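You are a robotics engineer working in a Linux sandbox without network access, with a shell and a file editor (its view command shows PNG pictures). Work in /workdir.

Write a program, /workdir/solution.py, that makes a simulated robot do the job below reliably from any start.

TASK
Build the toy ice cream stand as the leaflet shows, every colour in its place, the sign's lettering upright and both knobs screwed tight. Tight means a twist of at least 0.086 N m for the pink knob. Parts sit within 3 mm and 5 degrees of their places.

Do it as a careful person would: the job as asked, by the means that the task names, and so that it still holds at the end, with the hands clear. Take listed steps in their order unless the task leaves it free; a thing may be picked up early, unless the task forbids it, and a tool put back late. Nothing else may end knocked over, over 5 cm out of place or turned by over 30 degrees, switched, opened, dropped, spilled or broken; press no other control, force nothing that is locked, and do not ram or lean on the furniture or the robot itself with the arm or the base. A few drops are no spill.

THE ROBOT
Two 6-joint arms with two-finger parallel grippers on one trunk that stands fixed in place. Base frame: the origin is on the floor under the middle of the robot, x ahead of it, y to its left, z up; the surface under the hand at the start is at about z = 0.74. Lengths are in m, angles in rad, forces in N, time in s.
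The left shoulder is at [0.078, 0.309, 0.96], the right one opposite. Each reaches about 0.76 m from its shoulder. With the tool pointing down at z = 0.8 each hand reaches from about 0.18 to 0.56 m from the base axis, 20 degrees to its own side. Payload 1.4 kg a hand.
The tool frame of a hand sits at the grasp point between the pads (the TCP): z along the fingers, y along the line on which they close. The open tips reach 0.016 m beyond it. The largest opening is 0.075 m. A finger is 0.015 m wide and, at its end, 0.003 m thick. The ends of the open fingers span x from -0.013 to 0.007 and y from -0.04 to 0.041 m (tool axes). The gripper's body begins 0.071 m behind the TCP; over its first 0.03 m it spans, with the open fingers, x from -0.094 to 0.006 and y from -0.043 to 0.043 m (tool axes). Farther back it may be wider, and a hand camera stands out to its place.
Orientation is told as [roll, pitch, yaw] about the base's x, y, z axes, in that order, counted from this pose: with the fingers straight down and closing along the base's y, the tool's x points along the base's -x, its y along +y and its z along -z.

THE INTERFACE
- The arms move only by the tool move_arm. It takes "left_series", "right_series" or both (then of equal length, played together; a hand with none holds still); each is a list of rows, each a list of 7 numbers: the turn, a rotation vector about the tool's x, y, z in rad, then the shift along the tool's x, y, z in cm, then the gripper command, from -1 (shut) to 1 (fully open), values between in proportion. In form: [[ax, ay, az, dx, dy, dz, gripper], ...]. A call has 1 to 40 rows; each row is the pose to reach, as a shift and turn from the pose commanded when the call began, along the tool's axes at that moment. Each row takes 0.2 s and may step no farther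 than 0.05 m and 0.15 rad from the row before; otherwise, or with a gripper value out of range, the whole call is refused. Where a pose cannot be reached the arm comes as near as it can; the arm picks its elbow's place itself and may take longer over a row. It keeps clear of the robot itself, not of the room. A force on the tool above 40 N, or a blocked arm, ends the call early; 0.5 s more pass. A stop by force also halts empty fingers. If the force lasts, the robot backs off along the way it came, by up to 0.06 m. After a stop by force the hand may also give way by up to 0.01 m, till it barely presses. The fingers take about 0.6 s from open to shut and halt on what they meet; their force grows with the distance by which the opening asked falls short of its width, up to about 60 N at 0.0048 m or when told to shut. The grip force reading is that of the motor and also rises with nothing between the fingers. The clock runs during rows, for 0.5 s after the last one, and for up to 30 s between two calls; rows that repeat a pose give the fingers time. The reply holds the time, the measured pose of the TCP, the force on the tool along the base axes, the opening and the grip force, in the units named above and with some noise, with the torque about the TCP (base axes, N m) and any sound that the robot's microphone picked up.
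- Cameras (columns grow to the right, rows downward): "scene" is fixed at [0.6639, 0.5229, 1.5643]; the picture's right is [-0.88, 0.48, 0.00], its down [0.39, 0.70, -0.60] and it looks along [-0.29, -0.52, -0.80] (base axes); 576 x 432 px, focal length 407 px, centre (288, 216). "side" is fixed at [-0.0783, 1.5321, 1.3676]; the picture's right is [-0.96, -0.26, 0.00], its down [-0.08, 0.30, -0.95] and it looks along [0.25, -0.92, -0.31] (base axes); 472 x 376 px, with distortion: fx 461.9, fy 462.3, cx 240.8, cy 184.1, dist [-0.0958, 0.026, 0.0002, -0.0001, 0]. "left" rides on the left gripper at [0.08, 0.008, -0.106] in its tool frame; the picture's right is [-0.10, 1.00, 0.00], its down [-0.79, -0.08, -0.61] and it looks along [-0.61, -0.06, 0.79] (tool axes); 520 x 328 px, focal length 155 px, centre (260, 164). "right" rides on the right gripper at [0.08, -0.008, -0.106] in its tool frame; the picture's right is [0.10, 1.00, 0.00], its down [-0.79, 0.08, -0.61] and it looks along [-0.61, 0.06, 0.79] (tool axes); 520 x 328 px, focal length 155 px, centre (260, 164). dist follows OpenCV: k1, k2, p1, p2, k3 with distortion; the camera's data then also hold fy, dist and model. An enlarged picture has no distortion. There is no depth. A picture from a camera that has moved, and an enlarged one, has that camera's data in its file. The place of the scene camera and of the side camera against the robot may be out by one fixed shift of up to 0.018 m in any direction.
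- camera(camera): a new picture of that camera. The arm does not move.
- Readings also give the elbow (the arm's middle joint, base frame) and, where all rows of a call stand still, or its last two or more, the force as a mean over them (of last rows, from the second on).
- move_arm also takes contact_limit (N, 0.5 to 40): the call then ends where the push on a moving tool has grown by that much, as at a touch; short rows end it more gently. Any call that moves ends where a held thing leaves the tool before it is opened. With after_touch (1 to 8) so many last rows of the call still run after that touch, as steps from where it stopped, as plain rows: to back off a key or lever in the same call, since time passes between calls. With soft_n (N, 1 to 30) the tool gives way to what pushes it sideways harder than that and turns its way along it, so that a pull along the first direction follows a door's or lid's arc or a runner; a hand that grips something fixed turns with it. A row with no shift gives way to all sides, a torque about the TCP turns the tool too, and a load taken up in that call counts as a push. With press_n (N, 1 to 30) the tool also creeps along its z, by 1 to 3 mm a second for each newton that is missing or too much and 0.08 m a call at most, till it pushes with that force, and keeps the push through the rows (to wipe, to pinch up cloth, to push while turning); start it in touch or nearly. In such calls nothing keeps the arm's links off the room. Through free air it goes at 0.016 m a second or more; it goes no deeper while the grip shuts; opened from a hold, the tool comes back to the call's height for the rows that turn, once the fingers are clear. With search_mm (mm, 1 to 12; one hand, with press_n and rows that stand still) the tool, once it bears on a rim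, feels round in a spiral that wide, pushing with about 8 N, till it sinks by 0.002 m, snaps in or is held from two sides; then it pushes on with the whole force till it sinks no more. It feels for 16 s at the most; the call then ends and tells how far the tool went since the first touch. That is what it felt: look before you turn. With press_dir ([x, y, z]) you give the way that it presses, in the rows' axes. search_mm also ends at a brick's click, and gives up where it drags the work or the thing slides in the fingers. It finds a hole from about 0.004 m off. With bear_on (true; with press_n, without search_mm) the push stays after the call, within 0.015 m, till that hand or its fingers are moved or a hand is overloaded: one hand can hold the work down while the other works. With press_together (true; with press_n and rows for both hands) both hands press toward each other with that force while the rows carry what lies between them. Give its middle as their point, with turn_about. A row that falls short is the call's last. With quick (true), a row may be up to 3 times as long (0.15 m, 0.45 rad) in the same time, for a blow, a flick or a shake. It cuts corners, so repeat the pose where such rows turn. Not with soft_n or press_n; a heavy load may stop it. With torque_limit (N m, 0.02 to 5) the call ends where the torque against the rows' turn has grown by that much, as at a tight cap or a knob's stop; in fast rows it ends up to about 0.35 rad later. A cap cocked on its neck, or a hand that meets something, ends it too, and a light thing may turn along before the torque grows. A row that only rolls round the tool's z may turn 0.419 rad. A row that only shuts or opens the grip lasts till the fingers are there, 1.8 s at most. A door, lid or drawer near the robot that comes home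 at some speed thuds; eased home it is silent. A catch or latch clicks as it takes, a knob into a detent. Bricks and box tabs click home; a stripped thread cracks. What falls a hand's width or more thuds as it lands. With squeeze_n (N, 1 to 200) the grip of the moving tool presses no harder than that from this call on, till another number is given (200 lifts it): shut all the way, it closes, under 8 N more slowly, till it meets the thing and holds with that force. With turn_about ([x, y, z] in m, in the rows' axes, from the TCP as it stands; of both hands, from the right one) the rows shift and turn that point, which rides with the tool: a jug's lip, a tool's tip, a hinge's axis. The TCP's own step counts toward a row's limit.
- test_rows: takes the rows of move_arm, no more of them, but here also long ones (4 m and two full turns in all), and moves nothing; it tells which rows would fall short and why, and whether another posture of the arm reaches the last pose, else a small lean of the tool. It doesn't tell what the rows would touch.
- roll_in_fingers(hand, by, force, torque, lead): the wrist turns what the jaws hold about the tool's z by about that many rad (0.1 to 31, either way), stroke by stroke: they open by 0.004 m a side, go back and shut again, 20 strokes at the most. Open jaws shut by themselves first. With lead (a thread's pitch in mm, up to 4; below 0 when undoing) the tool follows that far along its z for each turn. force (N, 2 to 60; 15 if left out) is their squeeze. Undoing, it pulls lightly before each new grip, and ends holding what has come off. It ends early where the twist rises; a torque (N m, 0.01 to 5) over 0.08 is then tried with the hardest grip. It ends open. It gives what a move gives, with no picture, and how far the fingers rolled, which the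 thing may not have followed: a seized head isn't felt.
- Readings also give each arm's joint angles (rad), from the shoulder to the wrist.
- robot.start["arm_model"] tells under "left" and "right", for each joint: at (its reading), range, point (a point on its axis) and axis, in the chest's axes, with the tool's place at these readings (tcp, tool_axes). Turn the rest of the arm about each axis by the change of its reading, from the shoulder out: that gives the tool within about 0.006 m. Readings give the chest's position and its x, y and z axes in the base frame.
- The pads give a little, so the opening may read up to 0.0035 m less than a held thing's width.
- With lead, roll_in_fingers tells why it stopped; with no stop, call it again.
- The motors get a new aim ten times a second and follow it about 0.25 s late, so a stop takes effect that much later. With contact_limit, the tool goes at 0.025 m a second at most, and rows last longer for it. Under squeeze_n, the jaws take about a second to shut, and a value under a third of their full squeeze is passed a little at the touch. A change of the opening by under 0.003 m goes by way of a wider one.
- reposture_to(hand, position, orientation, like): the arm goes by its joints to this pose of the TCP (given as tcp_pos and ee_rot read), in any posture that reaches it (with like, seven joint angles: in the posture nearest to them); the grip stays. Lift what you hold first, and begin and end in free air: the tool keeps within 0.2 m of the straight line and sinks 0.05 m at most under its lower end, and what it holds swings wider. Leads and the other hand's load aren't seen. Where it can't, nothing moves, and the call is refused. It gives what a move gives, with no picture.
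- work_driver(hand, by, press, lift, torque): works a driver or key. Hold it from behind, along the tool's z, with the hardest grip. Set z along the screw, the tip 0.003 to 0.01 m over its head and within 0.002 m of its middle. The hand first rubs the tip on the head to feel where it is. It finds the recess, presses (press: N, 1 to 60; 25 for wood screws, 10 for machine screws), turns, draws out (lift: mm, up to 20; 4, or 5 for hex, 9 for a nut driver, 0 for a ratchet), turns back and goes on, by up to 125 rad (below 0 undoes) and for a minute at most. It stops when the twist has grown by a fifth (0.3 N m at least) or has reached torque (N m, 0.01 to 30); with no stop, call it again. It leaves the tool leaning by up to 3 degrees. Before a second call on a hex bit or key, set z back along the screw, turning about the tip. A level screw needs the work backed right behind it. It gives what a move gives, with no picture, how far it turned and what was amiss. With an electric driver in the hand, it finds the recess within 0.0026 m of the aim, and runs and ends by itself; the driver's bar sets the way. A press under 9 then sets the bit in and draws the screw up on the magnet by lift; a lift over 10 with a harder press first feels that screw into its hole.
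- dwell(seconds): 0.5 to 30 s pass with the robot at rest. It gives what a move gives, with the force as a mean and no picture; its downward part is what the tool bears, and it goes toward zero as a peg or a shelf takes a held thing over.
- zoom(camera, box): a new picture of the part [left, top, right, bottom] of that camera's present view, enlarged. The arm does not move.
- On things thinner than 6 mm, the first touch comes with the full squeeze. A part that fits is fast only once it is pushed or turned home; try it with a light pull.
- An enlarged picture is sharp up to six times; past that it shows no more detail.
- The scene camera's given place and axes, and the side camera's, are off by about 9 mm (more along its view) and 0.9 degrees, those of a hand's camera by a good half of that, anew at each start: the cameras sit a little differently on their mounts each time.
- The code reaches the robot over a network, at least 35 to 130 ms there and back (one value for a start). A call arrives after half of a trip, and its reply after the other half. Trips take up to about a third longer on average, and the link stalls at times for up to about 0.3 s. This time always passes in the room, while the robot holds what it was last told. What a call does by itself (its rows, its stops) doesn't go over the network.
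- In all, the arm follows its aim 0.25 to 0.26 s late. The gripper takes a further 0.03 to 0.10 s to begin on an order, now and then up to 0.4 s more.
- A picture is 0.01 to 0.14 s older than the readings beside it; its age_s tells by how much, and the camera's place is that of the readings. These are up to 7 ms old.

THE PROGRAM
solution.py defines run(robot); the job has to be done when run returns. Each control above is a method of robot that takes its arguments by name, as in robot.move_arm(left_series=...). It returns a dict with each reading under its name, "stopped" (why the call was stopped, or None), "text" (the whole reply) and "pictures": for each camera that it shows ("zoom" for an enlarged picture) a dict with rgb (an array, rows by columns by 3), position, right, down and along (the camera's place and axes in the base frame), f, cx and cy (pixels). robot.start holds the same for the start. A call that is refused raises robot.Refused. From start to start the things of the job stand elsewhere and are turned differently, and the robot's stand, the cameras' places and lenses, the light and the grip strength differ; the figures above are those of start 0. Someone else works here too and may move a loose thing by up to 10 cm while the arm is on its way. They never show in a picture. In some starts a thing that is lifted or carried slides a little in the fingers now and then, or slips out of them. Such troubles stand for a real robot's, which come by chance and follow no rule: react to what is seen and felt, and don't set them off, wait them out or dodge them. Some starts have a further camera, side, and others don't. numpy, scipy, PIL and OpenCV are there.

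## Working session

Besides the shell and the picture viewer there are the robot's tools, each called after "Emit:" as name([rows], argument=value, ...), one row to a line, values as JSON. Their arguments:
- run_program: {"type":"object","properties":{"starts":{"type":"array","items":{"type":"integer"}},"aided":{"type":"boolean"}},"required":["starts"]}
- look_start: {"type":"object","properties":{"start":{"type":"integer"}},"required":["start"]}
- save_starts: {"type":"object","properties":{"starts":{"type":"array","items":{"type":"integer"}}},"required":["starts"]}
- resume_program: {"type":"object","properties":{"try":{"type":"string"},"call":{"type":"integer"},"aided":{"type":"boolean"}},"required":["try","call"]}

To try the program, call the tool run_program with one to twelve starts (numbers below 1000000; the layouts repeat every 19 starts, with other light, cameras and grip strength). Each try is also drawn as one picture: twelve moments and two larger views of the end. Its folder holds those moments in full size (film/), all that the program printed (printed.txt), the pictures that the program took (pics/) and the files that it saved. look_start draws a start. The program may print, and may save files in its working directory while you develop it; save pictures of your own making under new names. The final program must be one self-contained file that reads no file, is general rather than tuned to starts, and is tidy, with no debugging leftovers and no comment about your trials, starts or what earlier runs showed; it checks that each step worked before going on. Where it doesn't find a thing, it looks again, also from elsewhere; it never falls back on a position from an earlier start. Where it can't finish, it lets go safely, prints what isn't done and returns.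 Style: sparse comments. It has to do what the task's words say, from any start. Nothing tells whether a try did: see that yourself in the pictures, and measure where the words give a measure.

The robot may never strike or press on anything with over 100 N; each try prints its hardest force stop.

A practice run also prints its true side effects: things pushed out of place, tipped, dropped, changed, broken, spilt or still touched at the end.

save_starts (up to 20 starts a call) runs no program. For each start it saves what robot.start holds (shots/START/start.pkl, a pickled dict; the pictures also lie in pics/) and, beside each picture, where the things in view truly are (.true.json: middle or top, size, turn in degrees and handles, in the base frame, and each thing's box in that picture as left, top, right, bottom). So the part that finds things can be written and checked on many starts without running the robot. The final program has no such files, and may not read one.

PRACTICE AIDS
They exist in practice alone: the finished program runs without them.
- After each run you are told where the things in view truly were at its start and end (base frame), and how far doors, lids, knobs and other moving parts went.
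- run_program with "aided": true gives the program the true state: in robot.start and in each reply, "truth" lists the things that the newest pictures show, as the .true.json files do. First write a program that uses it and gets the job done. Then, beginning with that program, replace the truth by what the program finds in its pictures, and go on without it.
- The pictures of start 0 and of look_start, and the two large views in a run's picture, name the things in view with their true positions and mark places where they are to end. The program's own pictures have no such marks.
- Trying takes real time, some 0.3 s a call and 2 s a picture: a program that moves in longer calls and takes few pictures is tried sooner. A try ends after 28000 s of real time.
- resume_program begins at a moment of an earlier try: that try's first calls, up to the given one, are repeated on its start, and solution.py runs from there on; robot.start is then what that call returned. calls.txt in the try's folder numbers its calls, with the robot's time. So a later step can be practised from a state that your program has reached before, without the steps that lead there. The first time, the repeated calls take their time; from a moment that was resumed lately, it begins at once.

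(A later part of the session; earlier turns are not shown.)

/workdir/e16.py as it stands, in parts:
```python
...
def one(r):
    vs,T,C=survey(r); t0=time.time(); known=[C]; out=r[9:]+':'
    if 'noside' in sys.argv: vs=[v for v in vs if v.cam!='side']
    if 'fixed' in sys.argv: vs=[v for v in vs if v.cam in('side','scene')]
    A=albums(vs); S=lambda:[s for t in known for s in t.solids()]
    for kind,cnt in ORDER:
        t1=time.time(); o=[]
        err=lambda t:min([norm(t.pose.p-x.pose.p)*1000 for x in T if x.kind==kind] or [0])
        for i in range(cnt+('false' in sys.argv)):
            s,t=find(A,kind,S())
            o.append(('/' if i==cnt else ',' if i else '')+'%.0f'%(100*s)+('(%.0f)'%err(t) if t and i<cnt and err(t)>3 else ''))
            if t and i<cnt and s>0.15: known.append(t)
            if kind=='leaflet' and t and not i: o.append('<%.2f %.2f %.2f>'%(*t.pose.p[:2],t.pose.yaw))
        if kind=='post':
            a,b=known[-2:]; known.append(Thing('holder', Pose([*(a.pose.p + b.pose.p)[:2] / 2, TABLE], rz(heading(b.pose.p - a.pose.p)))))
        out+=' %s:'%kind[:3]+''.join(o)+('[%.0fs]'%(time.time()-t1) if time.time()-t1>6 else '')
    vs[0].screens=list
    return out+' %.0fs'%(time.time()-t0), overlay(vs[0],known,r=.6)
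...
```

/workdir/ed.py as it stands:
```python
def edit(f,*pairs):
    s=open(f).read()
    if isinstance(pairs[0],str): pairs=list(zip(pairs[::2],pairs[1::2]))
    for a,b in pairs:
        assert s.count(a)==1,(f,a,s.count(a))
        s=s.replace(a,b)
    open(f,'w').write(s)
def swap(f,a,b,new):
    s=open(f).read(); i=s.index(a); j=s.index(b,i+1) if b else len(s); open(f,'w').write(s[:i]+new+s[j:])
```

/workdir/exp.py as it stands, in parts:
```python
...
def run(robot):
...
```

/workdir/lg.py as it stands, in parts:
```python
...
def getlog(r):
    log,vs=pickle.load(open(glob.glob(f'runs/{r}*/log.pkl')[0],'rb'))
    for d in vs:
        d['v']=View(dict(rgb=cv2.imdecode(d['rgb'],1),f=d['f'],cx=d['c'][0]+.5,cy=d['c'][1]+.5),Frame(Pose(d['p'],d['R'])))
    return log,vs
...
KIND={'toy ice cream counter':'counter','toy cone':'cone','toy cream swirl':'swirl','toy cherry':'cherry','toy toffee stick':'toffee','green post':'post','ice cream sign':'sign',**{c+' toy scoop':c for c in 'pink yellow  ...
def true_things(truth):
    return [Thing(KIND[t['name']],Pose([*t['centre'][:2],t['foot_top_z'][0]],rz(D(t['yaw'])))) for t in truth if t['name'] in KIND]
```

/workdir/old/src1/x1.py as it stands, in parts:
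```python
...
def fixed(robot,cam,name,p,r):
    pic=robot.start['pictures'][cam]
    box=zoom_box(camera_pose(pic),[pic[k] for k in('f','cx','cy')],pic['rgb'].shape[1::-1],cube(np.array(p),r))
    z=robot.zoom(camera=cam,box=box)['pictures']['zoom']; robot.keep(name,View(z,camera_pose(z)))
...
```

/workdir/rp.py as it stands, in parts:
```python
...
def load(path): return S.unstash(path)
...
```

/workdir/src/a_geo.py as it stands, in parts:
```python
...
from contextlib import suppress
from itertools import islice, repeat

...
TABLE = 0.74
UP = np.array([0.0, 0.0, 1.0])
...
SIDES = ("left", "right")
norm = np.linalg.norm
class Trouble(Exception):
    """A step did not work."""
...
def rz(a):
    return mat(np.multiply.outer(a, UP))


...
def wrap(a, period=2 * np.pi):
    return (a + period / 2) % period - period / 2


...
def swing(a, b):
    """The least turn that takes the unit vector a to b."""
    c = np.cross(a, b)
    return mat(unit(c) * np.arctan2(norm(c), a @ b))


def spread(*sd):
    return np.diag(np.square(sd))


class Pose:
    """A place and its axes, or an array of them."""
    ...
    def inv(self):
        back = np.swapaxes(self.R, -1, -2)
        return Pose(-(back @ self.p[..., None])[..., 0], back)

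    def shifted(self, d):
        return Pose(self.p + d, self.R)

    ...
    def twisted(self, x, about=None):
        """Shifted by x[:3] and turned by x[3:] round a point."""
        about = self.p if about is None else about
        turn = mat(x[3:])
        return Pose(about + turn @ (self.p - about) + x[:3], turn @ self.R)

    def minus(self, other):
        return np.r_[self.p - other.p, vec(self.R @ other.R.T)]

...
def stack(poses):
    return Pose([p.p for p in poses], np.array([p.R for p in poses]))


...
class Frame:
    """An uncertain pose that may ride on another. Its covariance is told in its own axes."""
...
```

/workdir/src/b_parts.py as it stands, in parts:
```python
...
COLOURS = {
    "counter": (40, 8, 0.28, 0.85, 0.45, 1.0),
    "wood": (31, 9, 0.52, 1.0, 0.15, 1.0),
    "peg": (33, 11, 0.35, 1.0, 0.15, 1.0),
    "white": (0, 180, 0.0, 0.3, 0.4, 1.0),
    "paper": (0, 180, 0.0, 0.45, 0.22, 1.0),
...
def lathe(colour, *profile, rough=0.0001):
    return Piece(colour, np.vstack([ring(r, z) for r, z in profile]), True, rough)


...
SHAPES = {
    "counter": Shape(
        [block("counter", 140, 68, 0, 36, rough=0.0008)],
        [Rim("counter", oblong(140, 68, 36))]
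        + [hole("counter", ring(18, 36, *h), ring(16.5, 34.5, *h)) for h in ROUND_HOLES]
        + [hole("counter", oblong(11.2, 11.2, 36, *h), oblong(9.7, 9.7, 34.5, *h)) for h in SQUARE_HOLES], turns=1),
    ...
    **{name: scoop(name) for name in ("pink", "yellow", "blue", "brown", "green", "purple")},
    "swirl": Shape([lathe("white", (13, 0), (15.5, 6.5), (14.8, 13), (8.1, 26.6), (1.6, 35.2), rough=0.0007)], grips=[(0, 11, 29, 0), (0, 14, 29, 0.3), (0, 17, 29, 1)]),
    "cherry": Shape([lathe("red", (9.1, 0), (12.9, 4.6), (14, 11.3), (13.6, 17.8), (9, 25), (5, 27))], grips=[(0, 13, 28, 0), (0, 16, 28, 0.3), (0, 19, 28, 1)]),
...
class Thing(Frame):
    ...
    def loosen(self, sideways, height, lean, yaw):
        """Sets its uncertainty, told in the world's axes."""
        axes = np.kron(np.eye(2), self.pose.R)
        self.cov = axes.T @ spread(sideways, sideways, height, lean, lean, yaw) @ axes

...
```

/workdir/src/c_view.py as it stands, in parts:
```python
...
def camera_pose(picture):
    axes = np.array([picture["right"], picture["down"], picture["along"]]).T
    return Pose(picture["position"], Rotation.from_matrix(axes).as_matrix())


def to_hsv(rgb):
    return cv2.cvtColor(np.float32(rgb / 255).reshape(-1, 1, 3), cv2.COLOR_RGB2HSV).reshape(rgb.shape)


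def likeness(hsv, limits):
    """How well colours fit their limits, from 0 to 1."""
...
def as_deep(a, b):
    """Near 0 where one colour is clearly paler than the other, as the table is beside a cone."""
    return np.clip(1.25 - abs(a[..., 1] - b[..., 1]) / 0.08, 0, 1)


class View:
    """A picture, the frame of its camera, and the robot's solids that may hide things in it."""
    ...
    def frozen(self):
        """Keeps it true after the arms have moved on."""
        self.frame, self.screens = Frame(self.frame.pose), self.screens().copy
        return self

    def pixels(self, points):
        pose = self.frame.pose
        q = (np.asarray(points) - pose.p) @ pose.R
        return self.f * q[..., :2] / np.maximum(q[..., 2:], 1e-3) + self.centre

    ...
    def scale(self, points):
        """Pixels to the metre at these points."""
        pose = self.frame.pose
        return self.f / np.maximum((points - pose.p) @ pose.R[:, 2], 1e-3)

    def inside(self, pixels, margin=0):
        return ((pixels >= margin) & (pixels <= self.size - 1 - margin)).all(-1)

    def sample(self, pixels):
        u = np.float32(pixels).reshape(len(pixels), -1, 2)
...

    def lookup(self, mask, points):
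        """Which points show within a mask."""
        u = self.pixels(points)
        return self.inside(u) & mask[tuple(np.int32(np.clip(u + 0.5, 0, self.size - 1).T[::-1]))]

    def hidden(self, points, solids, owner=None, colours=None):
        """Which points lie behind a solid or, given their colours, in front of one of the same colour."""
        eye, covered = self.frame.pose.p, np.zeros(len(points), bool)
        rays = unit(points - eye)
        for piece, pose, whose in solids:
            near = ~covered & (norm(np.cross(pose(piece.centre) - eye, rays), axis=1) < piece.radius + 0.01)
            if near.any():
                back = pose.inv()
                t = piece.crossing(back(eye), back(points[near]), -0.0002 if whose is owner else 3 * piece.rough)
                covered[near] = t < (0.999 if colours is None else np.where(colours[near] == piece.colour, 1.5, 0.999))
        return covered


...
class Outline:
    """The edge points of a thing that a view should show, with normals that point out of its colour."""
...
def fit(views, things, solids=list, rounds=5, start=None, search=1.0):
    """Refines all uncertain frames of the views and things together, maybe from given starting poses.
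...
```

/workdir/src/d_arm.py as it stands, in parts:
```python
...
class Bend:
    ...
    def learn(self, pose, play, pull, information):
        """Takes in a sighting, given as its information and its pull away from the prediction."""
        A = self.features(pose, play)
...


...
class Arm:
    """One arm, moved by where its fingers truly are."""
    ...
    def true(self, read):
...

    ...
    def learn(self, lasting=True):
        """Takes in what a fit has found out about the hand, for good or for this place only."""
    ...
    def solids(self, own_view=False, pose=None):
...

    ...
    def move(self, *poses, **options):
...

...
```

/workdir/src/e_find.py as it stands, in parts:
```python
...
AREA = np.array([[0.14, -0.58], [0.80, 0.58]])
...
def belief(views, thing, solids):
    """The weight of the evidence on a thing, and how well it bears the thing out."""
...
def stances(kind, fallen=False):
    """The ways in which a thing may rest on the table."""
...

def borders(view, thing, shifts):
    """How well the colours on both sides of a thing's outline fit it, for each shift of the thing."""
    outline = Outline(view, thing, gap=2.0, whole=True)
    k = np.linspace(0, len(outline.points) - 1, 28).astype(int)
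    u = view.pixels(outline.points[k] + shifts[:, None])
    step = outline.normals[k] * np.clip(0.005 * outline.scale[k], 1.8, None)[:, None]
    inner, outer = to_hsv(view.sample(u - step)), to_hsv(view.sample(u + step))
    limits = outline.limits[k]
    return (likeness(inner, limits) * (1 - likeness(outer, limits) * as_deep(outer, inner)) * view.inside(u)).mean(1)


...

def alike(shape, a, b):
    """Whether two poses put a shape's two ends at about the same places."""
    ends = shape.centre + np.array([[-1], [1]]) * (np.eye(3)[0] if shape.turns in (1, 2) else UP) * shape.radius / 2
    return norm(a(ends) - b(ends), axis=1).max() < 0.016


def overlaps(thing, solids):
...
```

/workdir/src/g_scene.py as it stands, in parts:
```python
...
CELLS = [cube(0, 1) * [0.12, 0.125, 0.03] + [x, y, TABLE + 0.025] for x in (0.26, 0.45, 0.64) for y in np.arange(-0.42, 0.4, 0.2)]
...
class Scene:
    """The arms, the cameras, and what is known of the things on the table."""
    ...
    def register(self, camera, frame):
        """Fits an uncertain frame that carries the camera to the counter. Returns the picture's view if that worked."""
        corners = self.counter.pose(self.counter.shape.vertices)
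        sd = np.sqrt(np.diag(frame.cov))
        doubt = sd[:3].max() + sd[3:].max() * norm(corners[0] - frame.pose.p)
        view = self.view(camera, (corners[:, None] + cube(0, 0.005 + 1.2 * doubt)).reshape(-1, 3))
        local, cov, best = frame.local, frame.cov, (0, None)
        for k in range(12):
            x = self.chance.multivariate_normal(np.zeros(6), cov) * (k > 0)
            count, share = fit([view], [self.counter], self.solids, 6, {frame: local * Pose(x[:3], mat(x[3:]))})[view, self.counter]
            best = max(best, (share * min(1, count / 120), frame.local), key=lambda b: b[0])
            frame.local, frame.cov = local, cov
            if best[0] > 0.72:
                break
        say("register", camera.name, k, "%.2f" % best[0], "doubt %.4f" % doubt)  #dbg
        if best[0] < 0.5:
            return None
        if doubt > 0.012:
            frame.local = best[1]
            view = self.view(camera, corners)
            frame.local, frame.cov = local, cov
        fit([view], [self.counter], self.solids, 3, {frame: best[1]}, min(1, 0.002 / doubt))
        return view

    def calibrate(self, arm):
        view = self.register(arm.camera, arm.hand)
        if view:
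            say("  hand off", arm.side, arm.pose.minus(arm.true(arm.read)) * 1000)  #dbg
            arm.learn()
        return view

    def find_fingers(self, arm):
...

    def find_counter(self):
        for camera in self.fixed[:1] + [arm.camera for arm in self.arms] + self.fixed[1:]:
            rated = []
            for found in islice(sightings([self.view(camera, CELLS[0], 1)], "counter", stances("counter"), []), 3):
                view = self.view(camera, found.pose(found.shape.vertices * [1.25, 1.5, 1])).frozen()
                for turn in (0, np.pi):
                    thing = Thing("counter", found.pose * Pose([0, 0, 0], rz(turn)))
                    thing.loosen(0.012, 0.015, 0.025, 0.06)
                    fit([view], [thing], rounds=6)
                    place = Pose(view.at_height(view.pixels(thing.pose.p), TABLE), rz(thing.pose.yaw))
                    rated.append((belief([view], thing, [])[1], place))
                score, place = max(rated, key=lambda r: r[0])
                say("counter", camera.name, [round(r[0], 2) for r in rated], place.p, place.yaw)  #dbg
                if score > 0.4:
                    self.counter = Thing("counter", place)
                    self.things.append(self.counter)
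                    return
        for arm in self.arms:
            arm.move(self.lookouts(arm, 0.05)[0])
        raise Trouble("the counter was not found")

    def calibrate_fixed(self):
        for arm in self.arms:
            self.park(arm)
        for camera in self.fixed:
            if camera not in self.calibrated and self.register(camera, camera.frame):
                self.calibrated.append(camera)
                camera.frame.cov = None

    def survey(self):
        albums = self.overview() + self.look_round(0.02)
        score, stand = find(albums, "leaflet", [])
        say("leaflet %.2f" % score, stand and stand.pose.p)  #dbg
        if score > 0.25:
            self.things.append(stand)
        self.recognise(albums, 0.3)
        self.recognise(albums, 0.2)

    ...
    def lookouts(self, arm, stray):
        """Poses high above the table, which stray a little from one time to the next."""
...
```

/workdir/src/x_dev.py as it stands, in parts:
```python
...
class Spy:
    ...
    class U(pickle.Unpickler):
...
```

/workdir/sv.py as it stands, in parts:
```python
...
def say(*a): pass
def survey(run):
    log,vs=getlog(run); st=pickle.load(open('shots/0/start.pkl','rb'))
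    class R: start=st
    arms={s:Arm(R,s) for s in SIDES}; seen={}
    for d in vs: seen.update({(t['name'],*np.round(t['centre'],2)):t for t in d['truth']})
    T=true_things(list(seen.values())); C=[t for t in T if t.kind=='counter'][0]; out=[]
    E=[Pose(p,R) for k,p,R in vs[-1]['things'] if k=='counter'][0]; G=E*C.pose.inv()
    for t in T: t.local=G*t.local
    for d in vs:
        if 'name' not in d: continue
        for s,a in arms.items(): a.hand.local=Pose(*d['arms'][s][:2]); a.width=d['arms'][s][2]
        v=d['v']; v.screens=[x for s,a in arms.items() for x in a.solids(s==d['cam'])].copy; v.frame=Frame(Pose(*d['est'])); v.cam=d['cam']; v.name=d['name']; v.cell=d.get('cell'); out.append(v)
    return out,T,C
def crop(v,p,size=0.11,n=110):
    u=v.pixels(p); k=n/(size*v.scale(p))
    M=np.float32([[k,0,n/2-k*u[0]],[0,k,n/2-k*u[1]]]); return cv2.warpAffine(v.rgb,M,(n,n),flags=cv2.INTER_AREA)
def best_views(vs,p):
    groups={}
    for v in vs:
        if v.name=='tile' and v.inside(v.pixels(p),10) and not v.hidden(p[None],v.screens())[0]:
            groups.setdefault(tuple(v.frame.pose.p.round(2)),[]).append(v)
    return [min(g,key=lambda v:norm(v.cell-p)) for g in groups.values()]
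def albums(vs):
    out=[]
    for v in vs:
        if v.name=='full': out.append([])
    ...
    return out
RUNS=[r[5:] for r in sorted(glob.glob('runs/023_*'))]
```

View /workdir/v/a.png

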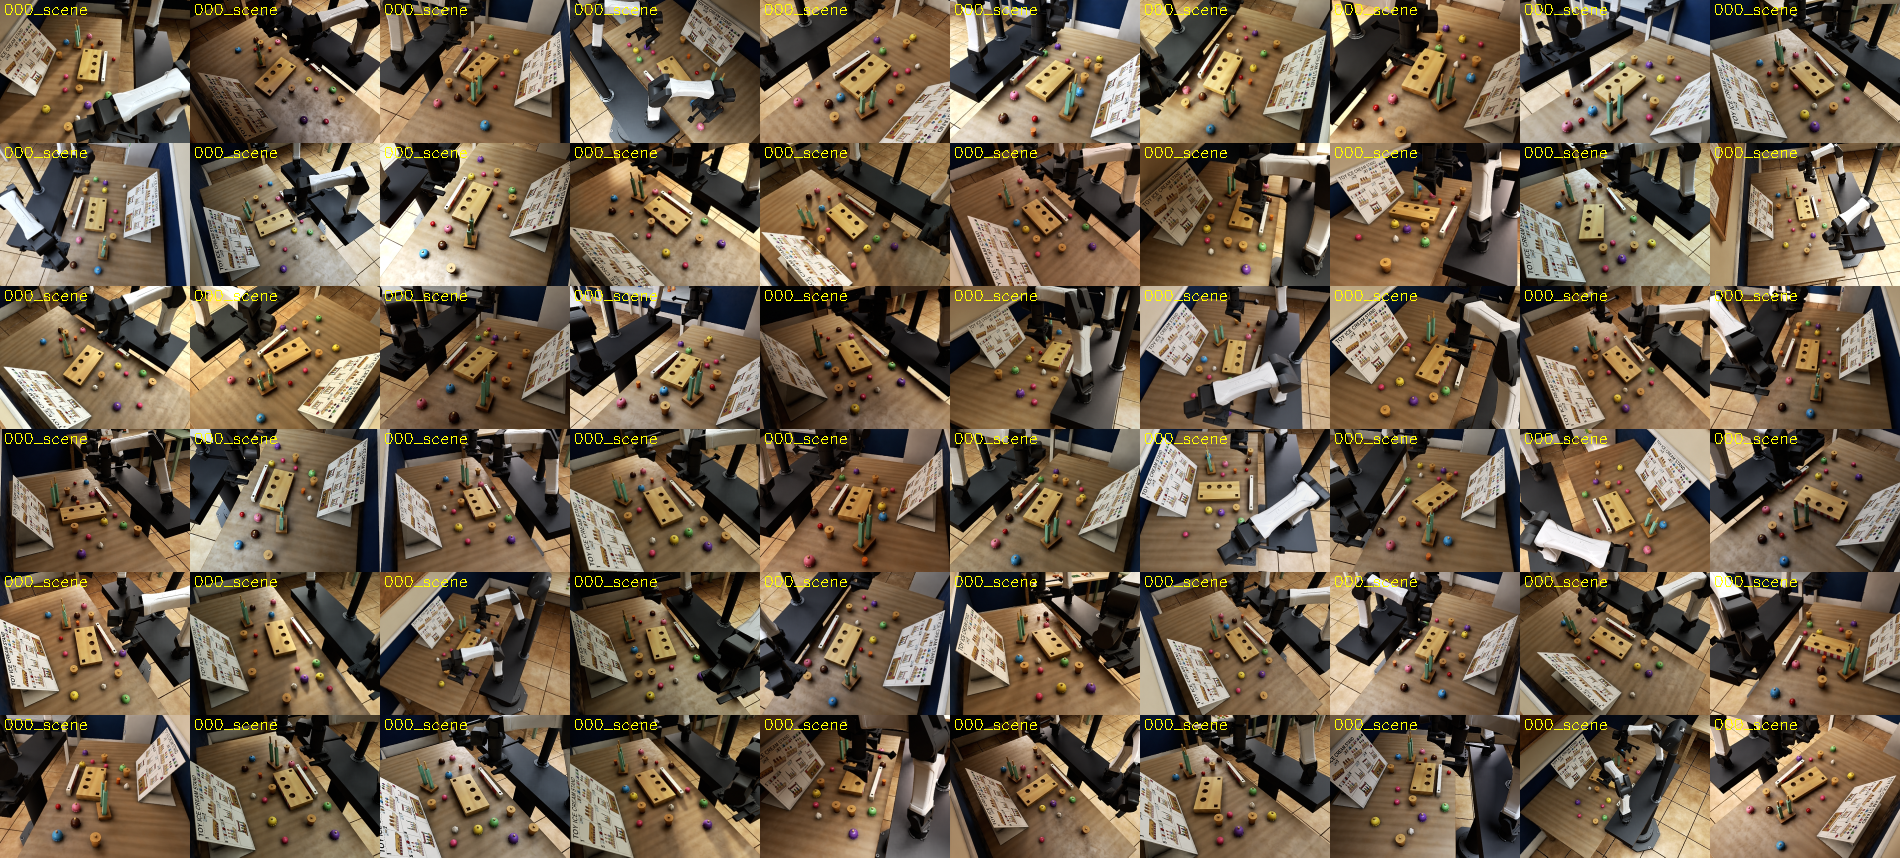

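```bash
cd /workdir && export OMP_NUM_THREADS=1 OPENBLAS_NUM_THREADS=1 && cat > sh.py <<'E'
"""start pictures with cameras corrected by the true boxes"""
from lg import *
from scipy.optimize import least_squares
def say(*a): pass
def shots(n,correct=True):
    st=pickle.load(open(f'shots/{n}/start.pkl','rb')); seen={}; per={}
    for cam in st['pictures']:
        per[cam]=json.load(open(f'shots/{n}/pics/000_{cam}.true.json'))['things']
        for t in per[cam]: seen[(t['name'],*t['centre'])]=t
    T=true_things(list(seen.values()))
    class R: start=st
    arms={s:Arm(R,s) for s in SIDES}; views={}
    for cam,pic in st['pictures'].items():
        pic=dict(pic)
        if 'dist' in pic and pic['dist'] is not None and np.any(pic['dist']):
            if pic.get('model','') not in ('','opencv','radial','brown','pinhole') and 'fish' in str(pic.get('model')): continue
            K=np.array([[pic['f'],0,pic['cx']-.5],[0,pic.get('fy',pic['f']),pic['cy']-.5],[0,0,1]]); K2=K.copy(); K2[1,1]=pic['f']
            pic['rgb']=cv2.undistort(pic['rgb'],K,np.array(pic['dist']),None,K2); raw=(K,np.array(pic['dist']),K2)
        else: raw=None
        v=View(pic,Frame(camera_pose(pic)),[x for s,a in arms.items() for x in a.solids(s==cam)].copy); v.cam=cam
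        ts=[t for t in per[cam] if t['name'] in KIND and max(t['size'])<0.07 and min(t['box'][:2])>2 and t['box'][2]<v.size[0]-2 and t['box'][3]<v.size[1]-2]
        if correct:
            if len(ts)<4: continue
            P=np.array([t['centre'] for t in ts]); U=np.array([[(t['box'][0]+t['box'][2])/2-.5,(t['box'][1]+t['box'][3])/2-.5] for t in ts]); p0=v.frame.local
            if raw: U=cv2.undistortPoints(U[:,None],raw[0],raw[1],P=raw[2])[:,0]
            def res(x): v.frame.local=p0.twisted(x); return np.r_[(v.pixels(P)-U).ravel(),x/0.03]
            v.frame.local=p0.twisted(least_squares(res,np.zeros(6),loss='soft_l1').x); v.frame.cov=spread(.003,.003,.005,.004,.004,.004)
            fit([v],T,lambda:[s for t in T for s in t.solids()],4); v.frame.cov=None
        views[cam]=v
    return views,T
NS=list(range(19))+list(range(1000,1060))
E
cat > e26.py <<'E'
from sh import *
from multiprocessing import Pool
def one(n):
    views,T=shots(n); S=[s for t in T for s in t.solids()]; out=[]
    for v in views.values():
        for t in T:
            ol=Outline(v,t,S,gap=2)
            if ol.share<0.6: continue
            for col in {p.colour for p in t.shape.pieces[:1]}:
                k=(ol.limits==COLOURS[col]).all(1)
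                if k.sum()<10 or np.median(ol.scale)<380: continue
                d=(ol.normals*np.clip(0.005*ol.scale,2,None)[:,None])[k]
                c=v.sample(ol.pixels[k]-d); o=v.sample(ol.pixels[k]+2*d)
                out.append((n,v.cam,t.kind,to_hsv(c),to_hsv(o)))
    return out
if __name__=='__main__':
    cv2.setNumThreads(1); R=sum(Pool(2).map(one,NS),[]); pickle.dump(R,open('col3.pkl','wb'))
E
time python3 e26.py; cat > e27.py <<'E'
from lg import *
R=pickle.load(open('col3.pkl','rb')); ims=[]
for kind in sorted({x[2] for x in R}):
    X=[x for x in R if x[2]==kind]; L=COLOURS[SHAPES[kind].pieces[0].colour]; m=L[0] if L[1]<100 else 40
    h=np.array([np.median(np.c_[wrap(x[3][:,0]-m,360)+m,x[3][:,1:]],0) for x in X]); lk=np.array([likeness(x[3],L).mean() for x in X])
    print(kind.ljust(8),len(X),'h',np.percentile(h[:,0],[1,5,50,95,99]).round(0),'s',np.percentile(h[:,1],[1,5,50,95,99]).round(2),'v',np.percentile(h[:,2],[1,5,50,99]).round(2),'like',np.percentile(lk,[1,5,20,50]).round(2),'out %.2f'%np.mean([likeness(x[4],L).mean() for x in X]))
E
python3 e27.py
```

```text
multiprocessing.pool.RemoteTraceback: 
"""
Traceback (most recent call last):
  File "/workdir/e26.py", line 4, in one
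    views,T=shots(n); S=[s for t in T for s in t.solids()]; out=[]
            ~~~~~^^^
  File "/workdir/sh.py", line 21, in shots
    ts=[t for t in per[cam] if t['name'] in KIND and max(t['size'])<0.07 and min(t['box'][:2])>2 and t['box'][2]<v.size[0]-2 and t['box'][3]<v.size[1]-2]
                                                                                 ~^^^^^^^
KeyError: 'box'
"""

The above exception was the direct cause of the following exception:

Traceback (most recent call last):
  File "/workdir/e26.py", line 17, in <module>
    cv2.setNumThreads(1); R=sum(Pool(2).map(one,NS),[]); pickle.dump(R,open('col3.pkl','wb'))
                                ~~~~~~~~~~~^^^^^^^^
KeyError: 'box'

real	0m7.436s
user	0m11.877s
sys	0m0.377s
Traceback (most recent call last):
  File "/workdir/e27.py", line 2, in <module>
    R=pickle.load(open('col3.pkl','rb')); ims=[]
                  ~~~~^^^^^^^^^^^^^^^^^
FileNotFoundError: [Errno 2] No such file or directory: 'col3.pkl'
```

```bash
cd /workdir && export OMP_NUM_THREADS=1 OPENBLAS_NUM_THREADS=1 && sed -i "s/if t\['name'\] in KIND and max(t/if 'box' in t and t['name'] in KIND and max(t/" sh.py && time python3 e26.py && python3 e27.py
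```

```text
blue     124 h [195. 198. 204. 208. 209.] s [0.51 0.54 0.64 0.71 0.74] v [0.21 0.28 0.48 0.78] like [0.45 0.52 0.66 0.83] out 0.00
brown    184 h [10. 12. 17. 20. 22.] s [0.65 0.76 0.87 0.93 0.95] v [0.07 0.1  0.18 0.34] like [0.56 0.67 0.8  0.87] out 0.11
cherry   180 h [-2. -1.  1.  3.  4.] s [0.85 0.88 0.95 0.97 0.98] v [0.24 0.28 0.44 0.75] like [0.49 0.68 0.81 0.93] out 0.00
cone     508 h [25. 27. 31. 38. 42.] s [0.43 0.53 0.74 0.88 0.92] v [0.26 0.32 0.58 0.92] like [0.32 0.67 0.87 0.98] out 0.61
counter  240 h [33. 34. 38. 44. 46.] s [0.31 0.39 0.56 0.63 0.66] v [0.6  0.64 0.76 0.98] like [0.58 0.78 0.82 0.87] out 0.43
green    235 h [ 87.  89. 100. 112. 116.] s [0.38 0.41 0.53 0.61 0.65] v [0.27 0.29 0.46 0.76] like [0.59 0.66 0.8  0.9 ] out 0.00
pink     222 h [-26. -20. -10.  -3.  -1.] s [0.41 0.45 0.56 0.63 0.64] v [0.36 0.42 0.62 0.9 ] like [0.46 0.53 0.65 0.83] out 0.00
post     327 h [ 68.  79. 113. 152. 160.] s [0.24 0.27 0.34 0.49 0.62] v [0.14 0.22 0.42 0.75] like [0.   0.04 0.26 0.6 ] out 0.04
purple   189 h [266. 269. 281. 300. 311.] s [0.53 0.55 0.6  0.66 0.7 ] v [0.18 0.22 0.35 0.6 ] like [0.47 0.58 0.76 0.89] out 0.00
sign     265 h [ 21.  28.  38.  69. 168.] s [0.01 0.03 0.13 0.32 0.48] v [0.18 0.46 0.81 1.  ] like [0.3  0.47 0.58 0.78] out 0.20
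swirl    132 h [25. 28. 34. 47. 57.] s [0.04 0.07 0.22 0.39 0.45] v [0.31 0.45 0.62 0.9 ] like [0.35 0.45 0.62 0.81] out 0.11
toffee   189 h [13. 16. 21. 26. 29.] s [0.45 0.69 0.92 0.96 0.97] v [0.23 0.31 0.57 0.96] like [0.2  0.4  0.69 0.95] out 0.04
yellow   155 h [39. 42. 47. 52. 53.] s [0.66 0.7  0.78 0.87 0.9 ] v [0.4  0.45 0.63 0.93] like [0.6  0.72 0.86 0.96] out 0.03
real	2m17.478s
user	4m26.774s
sys	0m0.624s
```

```bash
cd /workdir && export OMP_NUM_THREADS=1 OPENBLAS_NUM_THREADS=1 && python3 - <<'E'
from ed import *
swap('src/b_parts.py','    "counter": (40','    "dark"','''    "counter": (39, 8, 0.25, 0.85, 0.45, 1.0),
    "wood": (32, 10, 0.48, 1.0, 0.15, 1.0),
    "peg": (33, 11, 0.35, 1.0, 0.15, 1.0),
    "white": (0, 180, 0.0, 0.33, 0.3, 1.0),
    "cream": (0, 180, 0.0, 0.4, 0.35, 1.0),
    "paper": (0, 180, 0.0, 0.45, 0.2, 1.0),
    "pink": (-13, 12, 0.33, 0.65, 0.3, 1.0),
    "magenta": (-13, 7, 0.62, 0.92, 0.2, 1.0),
    "red": (0, 4, 0.72, 1.0, 0.16, 1.0),
    "orange": (21, 7, 0.64, 1.0, 0.24, 1.0),
    "brown": (16, 8, 0.52, 1.0, 0.05, 0.38),
    "yellow": (47, 8, 0.58, 1.0, 0.28, 1.0),
    "green": (101, 17, 0.35, 0.75, 0.2, 1.0),
    "mint": (125, 40, 0.17, 0.5, 0.12, 1.0),
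    "blue": (203, 10, 0.42, 0.85, 0.18, 1.0),
    "purple": (286, 24, 0.40, 0.95, 0.13, 1.0),
''')
edit('src/b_parts.py','lathe("white", (13, 0)','lathe("cream", (13, 0)')
f='src/e_find.py'
swap(f,'def borders','def alike','''def borders(view, free, thing, shifts):
    """How well the colours on both sides of a thing's outline fit it, for each shift of the thing."""
    outline = Outline(view, thing, gap=2.0, whole=True)
    k = np.linspace(0, len(outline.points) - 1, 56 if thing.shape.rims else 28).astype(int)
    u = view.pixels(outline.points[k] + shifts[:, None])
    step = outline.normals[k] * np.clip(0.005 * outline.scale[k], 1.8, None)[:, None]
    inner, outer = to_hsv(view.sample(u - step)), to_hsv(view.sample(u + step))
    same = likeness(outer, outline.limits[k]) * as_deep(outer, inner) * np.clip(outer[..., 2] / (inner[..., 2] + 0.01) * 4 - 2.6, 0, 1)
    shown = view.lookup(free, u)
    return (likeness(inner, outline.limits[k]) * (1 - same) * shown).sum(1) / (0.7 * shown.sum(1) + 0.3 * len(k))


def unexplained(view, solids):
    """The mask of the pixels that show none of these solids."""
    mask = np.ones(view.size[::-1], np.uint8)
    for piece, pose, _ in solids:
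        corners = pose(piece.vertices)
        if piece.colour not in ("paper", None) and (view.scale(corners) < view.f / 0.02).all():
            cv2.fillConvexPoly(mask, cv2.convexHull(np.int32(view.pixels(corners).round())), 0)
    return mask > 0


def sightings(views, kind, poses, solids):
    """The places at which the colours of the views suggest a thing of this kind, the likeliest first."""
    shape = SHAPES[kind]
    main = shape.pieces[0]
    axis = np.diag(main.half)[main.half.argmax()] * 0.7
    marks = main.centre + np.outer([0, 1, -1] if main.half.max() > 0.05 else [0], axis)
    grid = np.stack(np.meshgrid(*[np.arange(*span, 0.006) for span in AREA.T], [0.0]), -1)
    if kind in ("leaflet", "counter"):
        grid = grid[30:-30:2, 50::2] + [0.15, 0, 0] if kind == "leaflet" else grid[30:-30:2, 10:-10:2]
    grid = grid.reshape(-1, 3)
    patches = np.round(grid[:, :2] / (0.15 + shape.radius)) @ [1, 100]
    total, seen = np.zeros((2, len(poses), len(grid)))
    poses = [pose.shifted(-pose.R @ main.centre * [1, 1, 0]) for pose in poses]
    for view in views:
        like = cv2.blur(np.float32(likeness(to_hsv(view.soft), COLOURS[main.colour])), (3, 3))
        like, free = cv2.dilate(like, np.ones((5, 5))) > 0.5, unexplained(view, solids + view.screens())
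        for k, pose in enumerate(poses):
            u = view.pixels(grid[:, None] + pose(marks))
            shown = view.lookup(free, u)
            seen[k] += shown.any(1)
            likely = shown.any(1) & (view.lookup(like, u) >= shown).all(1)
            for patch in np.unique(patches[likely]):
                cells = np.flatnonzero(likely & (patches == patch))
                middle = grid[cells].mean(0)
                total[k, cells] += borders(view, free, Thing(kind, pose.shifted(middle)), grid[cells] - middle)
    score, chosen = total / (seen + 1), []
    for k, cell in zip(*np.unravel_index(np.argsort(-score, None)[:3000], score.shape)):
        thing = Thing(kind, poses[k].shifted(grid[cell]))
        if score[k, cell] > 0.02 and not any(alike(shape, thing.pose, other) for other in chosen):
            chosen.append(thing.pose)
            if not overlaps(thing, solids):
                yield thing


''')
swap('src/c_view.py','    def lookup','    def hidden','''    def lookup(self, mask, pixels):
        u = np.int32(np.clip(pixels + 0.5, 0, self.size - 1))
        return self.inside(pixels) & mask[u[..., 1], u[..., 0]]

''')
edit(f,'    return norm(a(ends) - b(ends), axis=1).max() < 0.016','    return norm(a(ends) - b(ends), axis=1).max() < 0.016 + 0.02 * (shape.turns == 1)')
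E
cat > e28.py <<'E'
from sh import *
from multiprocessing import Pool
def one(n):
    views,T=shots(n,False); C=[t for t in T if t.kind=='counter'][0]; o=[]
    for cam in sys.argv[1:]:
        v=views[cam]; t0=time.time()
        c=list(islice(sightings([v],'counter',stances('counter'),[]),4)); vis=Outline(v,C).share
        ok=[norm(x.pose.p-C.pose.p)<0.05 and abs(wrap(x.pose.yaw-C.pose.yaw,np.pi))<0.2 for x in c]
        o.append((n,cam,ok.index(True) if any(ok) else 9,round(float(vis),2),time.time()-t0))
    return o
if __name__=='__main__':
    cv2.setNumThreads(1); R=sum(Pool(2).map(one,NS),[])
    for cam in sys.argv[1:]: print(cam,np.mean([r[4] for r in R if r[1]==cam]),sum(r[2]==0 for r in R if r[1]==cam),[(r[0],r[2],r[3]) for r in R if r[2] and r[1]==cam])
E
time python3 e28.py scene
```

```text
scene 4.41741817208785 77 [(4, 9, 1.0), (1058, 9, 0.27)]
real	2m58.010s
user	5m46.553s
sys	0m1.602s
```

```bash
cd /workdir && export OMP_NUM_THREADS=1 OPENBLAS_NUM_THREADS=1 && cat > e29.py <<'E'
from sh import *
views,T=shots(4); C=[t for t in T if t.kind=='counter'][0]; v=views['scene']
pts=C.pose(np.array([[x,y,36] for x in (-98,0,98) for y in (0,30)]+[[0,0,0],[0,100,0],[0,-100,0],[170,0,0],[-170,0,0]])/1000)
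print(to_hsv(v.sample(v.pixels(pts))).round(2))
print(borders(v,np.ones(v.size[::-1],bool),C,np.zeros((1,3))),belief([v],C,[]))
for c in islice(sightings([v],'counter',stances('counter'),[]),4): print(c.pose.p,c.pose.yaw,borders(v,np.ones(v.size[::-1],bool),c,np.zeros((1,3))))
E
python3 e29.py
```

```text
[[54.21  0.12  0.88]
 [54.8   0.13  0.88]
 [48.45  0.19  0.81]
 [49.9   0.18  0.82]
 [41.59  0.38  0.7 ]
 [40.83  0.37  0.69]
 [48.91  0.21  0.8 ]
 [35.11  0.58  0.3 ]
 [47.19  0.22  0.79]
 [35.83  0.45  0.3 ]
 [33.92  0.74  0.16]]
[0.4639] (np.float64(1.0), np.float64(0.2717362260345375))
[ 0.212 -0.064  0.74 ] 1.4999999999999998 [0.3414]
[0.236 0.032 0.74 ] 1.2000000000000002 [0.4564]
[0.272 0.14  0.74 ] -2.083185307179586 [0.3646]
[ 0.2   -0.052  0.74 ] -1.7831853071795865 [0.3717]
```

```bash
cd /workdir && export OMP_NUM_THREADS=1 OPENBLAS_NUM_THREADS=1 && python3 - <<'E'
from ed import *
edit('src/b_parts.py','"counter": (39, 8, 0.25,','"counter": (42, 11, 0.1,')
swap('src/g_scene.py','    def find_counter','    def calibrate_fixed','''    def spot_counter(self, camera):
        """Where a camera that is not yet calibrated sees the counter, if it does."""
        rated = []
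        for found in islice(sightings([self.view(camera, CELLS[0], 1)], "counter", stances("counter"), []), 3):
            view = self.view(camera, found.pose(found.shape.vertices * [1.3, 1.6, 1])).frozen()
            for turn, lean in product((0, np.pi), (0.02, 0.07)):
                thing = Thing("counter", found.pose * Pose([0, 0, 0], rz(turn)))
                thing.loosen(0.015, 0.02, lean, 0.08)
                fit([view], [thing], rounds=7)
                rated.append((belief([view], thing, [])[1], thing.pose, view.frame.pose.p))
            score, pose, eye = max(rated, key=lambda r: r[0])
            say("counter", camera.name, [round(r[0], 2) for r in rated], pose.p, pose.yaw, pose.lean)  #dbg
            if score > 0.38:
                ray = swing(pose.R[:, 2], UP) @ (pose.p - eye)
                return Thing("counter", Pose(eye + ray * (TABLE - eye[2]) / ray[2], rz(pose.yaw)))
        return None

    def find_counter(self):
        counter = self.spot_counter(self.fixed[0])
        for arm in self.arms:
            if not counter:
                arm.move(self.lookouts(arm, 0.05)[1], rest=1)
                counter = self.spot_counter(arm.camera)
                arm.move(arm.parking)
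        if not counter:
            raise Trouble("the counter was not found")
        self.counter, self.things = counter, [counter]

''')
edit('src/a_geo.py','islice, repeat','islice, product, repeat')
E
cat > e30.py <<'E'
from sv import *
from multiprocessing import Pool
import lg
def one(r):
    log,vs=getlog(r); _,T,_=survey(r); seen={}
    for d in vs: seen.update({(t['name'],*np.round(t['centre'],2)):t for t in d['truth']})
    C=[t for t in true_things(list(seen.values())) if t.kind=='counter'][0]; o=r[9:]
    V=[v for v in survey(r)[0] if v.name=='full']; Dd=[d for d in vs if d.get('name')=='full']
    for cam,k in (('scene',0),('left',1),('right',1)):
        try: v,d=[(v,d) for v,d in zip(V,Dd) if v.cam==cam][k]
        except IndexError: continue
        v.frame=Frame(Pose(d['p'],d['R'])); said=[]; lg.say=lambda *a:said.append(a[2])
        class S: view=lambda s,*a:v
        class cm: name=cam
        c=Scene.spot_counter(S(),cm)
        o+=' | %s %s %s'%(cam,np.round(said[-1][-4:],2),c and '%.0fmm %.0f'%(1000*norm(c.pose.p-C.pose.p),np.degrees(wrap(c.pose.yaw-C.pose.yaw))))+'!'*(len(said)-1)
    return o
if __name__=='__main__':
    cv2.setNumThreads(1)
    for o in Pool(2).imap(one,RUNS): print(o)
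E
time python3 e30.py; python3 e29.py | tail -5
```

```text
20 | scene [0.67 0.67 0.55 0.55] 17mm 1 | left [0.48 0.47 0.38 0.39] 29mm -6 | right [0.67 0.67 0.48 0.49] 9mm 3
21 | scene [0.76 0.76 0.56 0.56] 5mm -0 | left [0.68 0.69 0.52 0.52] 12mm -1 | right [0.71 0.71 0.52 0.52] 9mm -1
22 | scene [0.79 0.8  0.59 0.58] 17mm -1 | left [0.67 0.66 0.47 0.52] 10mm -1 | right [0.72 0.71 0.53 0.54] 2mm -2
23 | scene [0.69 0.69 0.52 0.52] 26mm 2 | left [0.44 0.43 0.3  0.4 ] 275mm -27 | right [0.6  0.6  0.46 0.45] 10mm -1
24 | scene [0.85 0.85 0.64 0.63] 10mm -0 | left [0.63 0.64 0.45 0.47] 10mm 3 | right [0.66 0.66 0.49 0.49] 16mm -3
27 | scene [0.68 0.68 0.48 0.49] 15mm 1 | left [0.64 0.64 0.48 0.49] 7mm 1 | right [0.66 0.66 0.47 0.49] 10mm 4
28 | scene [0.74 0.74 0.54 0.54] 34mm 0 | left [0.61 0.61 0.44 0.44] 10mm 0 | right [0.61 0.62 0.47 0.49] 5mm 1
29 | scene [0.69 0.69 0.5  0.51] 21mm -0 | left [0.78 0.78 0.54 0.54] 21mm 0 | right [0.67 0.69 0.51 0.54] 17mm -2
30 | scene [0.75 0.75 0.56 0.57] 13mm 0 | left [0.74 0.73 0.53 0.53] 7mm -0 | right [0.68 0.72 0.42 0.46] 41mm 0
32 | scene [0.76 0.76 0.58 0.58] 38mm 0 | left [0.73 0.76 0.56 0.58] 11mm -0 | right [0.75 0.75 0.56 0.57] 13mm 3
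33 | scene [0.57 0.57 0.41 0.41] 8mm -0 | left [0.65 0.65 0.49 0.5 ] 5mm -2 | right [0.64 0.64 0.48 0.49] 3mm -3
34 | scene [0.74 0.73 0.54 0.53] 21mm 1 | left [0.66 0.66 0.45 0.47] 29mm -4 | right [0.7  0.71 0.52 0.52] 12mm 0
[0.7581] (np.float64(1.0), np.float64(0.5693535151458633))
[0.476 0.008 0.74 ] -0.08318530717958629 [0.7347]
[ 0.464 -0.028  0.74 ] 3.0 [0.4443]
[ 0.212 -0.064  0.74 ] 1.6 [0.3691]
[0.476 0.02  0.74 ] 3.0 [0.5135]
real	2m2.192s
user	3m54.844s
sys	0m1.420s
```

```bash
cd /workdir && export OMP_NUM_THREADS=1 OPENBLAS_NUM_THREADS=1 && python3 - <<'E'
from ed import *
f='src/g_scene.py'
swap(f,'    def spot_counter','    def calibrate_fixed','''    def spot_counter(self, camera):
        """Places at which a camera that is not yet calibrated may see the counter, and their scores."""
        for found in islice(sightings([self.view(camera, CELLS[0], 1)], "counter", stances("counter"), []), 3):
            view, rated = self.view(camera, found.pose(found.shape.vertices * [1.3, 1.6, 1])).frozen(), []
            for turn in (0, np.pi):
                thing = Thing("counter", found.pose * Pose([0, 0, 0], rz(turn)))
                thing.loosen(0.015, 0.02, 0.02 if camera in self.fixed else 0.07, 0.08)
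                fit([view], [thing], rounds=7)
                rated.append((belief([view], thing, [])[1], thing.pose))
            (score, pose), eye = max(rated, key=lambda r: r[0]), view.frame.pose.p
            say("counter", camera.name, [round(r[0], 2) for r in rated], pose.p, pose.yaw, pose.lean)  #dbg
            ray = pose.p - eye if camera in self.fixed else swing(pose.R[:, 2], UP) @ (pose.p - eye)
            yield score, Pose(eye + ray * (TABLE - eye[2]) / ray[2], rz(pose.yaw))
            if score > 0.55:
                return

    def find_counter(self):
        rated = [(0.0, None), *self.spot_counter(self.fixed[0])]
        for arm in self.arms:
            if rated[-1][0] <= 0.55:
                arm.move(self.lookouts(arm, 0.05)[1], rest=1)
                rated += self.spot_counter(arm.camera)
                arm.move(arm.parking)
        score, pose = max(rated, key=lambda r: r[0])
        if score < 0.42:
            raise Trouble("the counter was not found")
        self.counter = Thing("counter", pose)
        self.things = [self.counter]

''')
edit(f,'if best[0] > 0.72:','if best[0] > 0.88 - 0.02 * k:',
'''        fit([view], [self.counter], self.solids, 3, {frame: best[1]}, min(1, 0.002 / doubt))
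        return view
''','''        report = fit([view], [self.counter], self.solids, 3, {frame: best[1]}, min(1, 0.002 / doubt))
        say("   final", report[view, self.counter])  #dbg
        if report[view, self.counter][1] > 0.6:
            return True
        frame.local, frame.cov = local, cov
        return False
''','''        if best[0] < 0.5:
            return None
''','''        if best[0] < 0.5:
            return False
''',"Returns the picture's view if that worked.","Returns whether that worked.",
'''        view = self.register(arm.camera, arm.hand)
        if view:
            say("  hand off", arm.side, arm.pose.minus(arm.true(arm.read)) * 1000)  #dbg
            arm.learn()
        return view
''','''        registered = self.register(arm.camera, arm.hand)
        if registered:
            say("  hand off", arm.side, arm.pose.minus(arm.true(arm.read)) * 1000)  #dbg
            arm.learn()
        return registered
''')
swap('sv.py','def survey','def crop','''def survey(run):
    log,vs=getlog(run); n=int(run.split('start')[1]); st=pickle.load(open('shots/0/start.pkl','rb'))
    class R: start=st
    arms={s:Arm(R,s) for s in SIDES}; seen={}
    for f in glob.glob(f'shots/{n%19}/pics/*.true.json')+glob.glob(f'shots/{1007+n%19}/pics/*.true.json'):
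        seen.update({(t['name'],*np.round(t['centre'],2)):t for t in json.load(open(f))['things']})
    T=true_things(list(seen.values())); C=[t for t in T if t.kind=='counter'][0]; out=[]
    if not any('name' in d for d in vs):
        name=None
        for d in vs:
            if len(d['things'])>1: break
            box=log[d['n']-1][1]['box']; full=box[0]==0 and box[1]==0 and box[2]>=d['v'].size[0] and box[3]>=d['v'].size[1]
            if name and (d['cam']!=name or d['n']!=last+1): name=None
            nxt=[x for x in vs if x['n']==d['n']+1 and x['cam']==d['cam']]
            if d['things'] and full and nxt and norm(nxt[0]['est'][0]-d['est'][0])<3e-4: name=d['cam']; d['name']='full'
            elif name: d['name']='tile'
            last=d['n']
    vs=[d for d in vs if 'name' in d]
    E=[Pose(p,R) for k,p,R in vs[-1]['things'] if k=='counter'][0]; G=E*C.pose.inv()
    for t in T: t.local=G*t.local
    for d in vs:
        for s,a in arms.items(): a.hand.local=Pose(*d['arms'][s][:2]); a.width=d['arms'][s][2]
        v=d['v']; v.screens=[x for s,a in arms.items() for x in a.solids(s==d['cam'])].copy; v.frame=Frame(Pose(*d['est'])); v.cam=d['cam']; v.name=d['name']; v.cell=d.get('cell'); out.append(v)
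    return out,T,C
''')
edit('sv.py',"sorted(glob.glob('runs/023_*'))","sorted(glob.glob('runs/02[34]_*'))")
edit('e16.py',"A=albums(vs);","A=albums(vs); out+='%d'%len(A);")
E
time python3 e16.py 0 9 13 15 17 4 33 28 false | cut -c1-240
```

```text
Still running in the background as job /tmp/bash_jobs.1000/803ceb7e6bba (pid 7386).
```

```bash
ls /tmp/bash_jobs.1000/803ceb7e6bba; cat /tmp/bash_jobs.1000/803ceb7e6bba/rc; cut -c1-220 /tmp/bash_jobs.1000/803ceb7e6bba/stdout | head -80; cat /tmp/bash_jobs.1000/803ceb7e6bba/stderr | tail -5; cd /workdir; wc -l src/*.py; ps aux | grep python | head
```

```text
pid
stderr
stdout
waiter
  144 src/a_geo.py
  178 src/b_parts.py
  232 src/c_view.py
  244 src/d_arm.py
  140 src/e_find.py
  152 src/f_plan.py
  292 src/g_scene.py
  515 src/h_work.py
   80 src/x_dev.py
 1977 total
agent     7421  0.0  0.0   4320  2688 ?        S    23:13   0:00 grep pythoncat: /tmp/bash_jobs.1000/803ceb7e6bba/rc: No such file or directory
```

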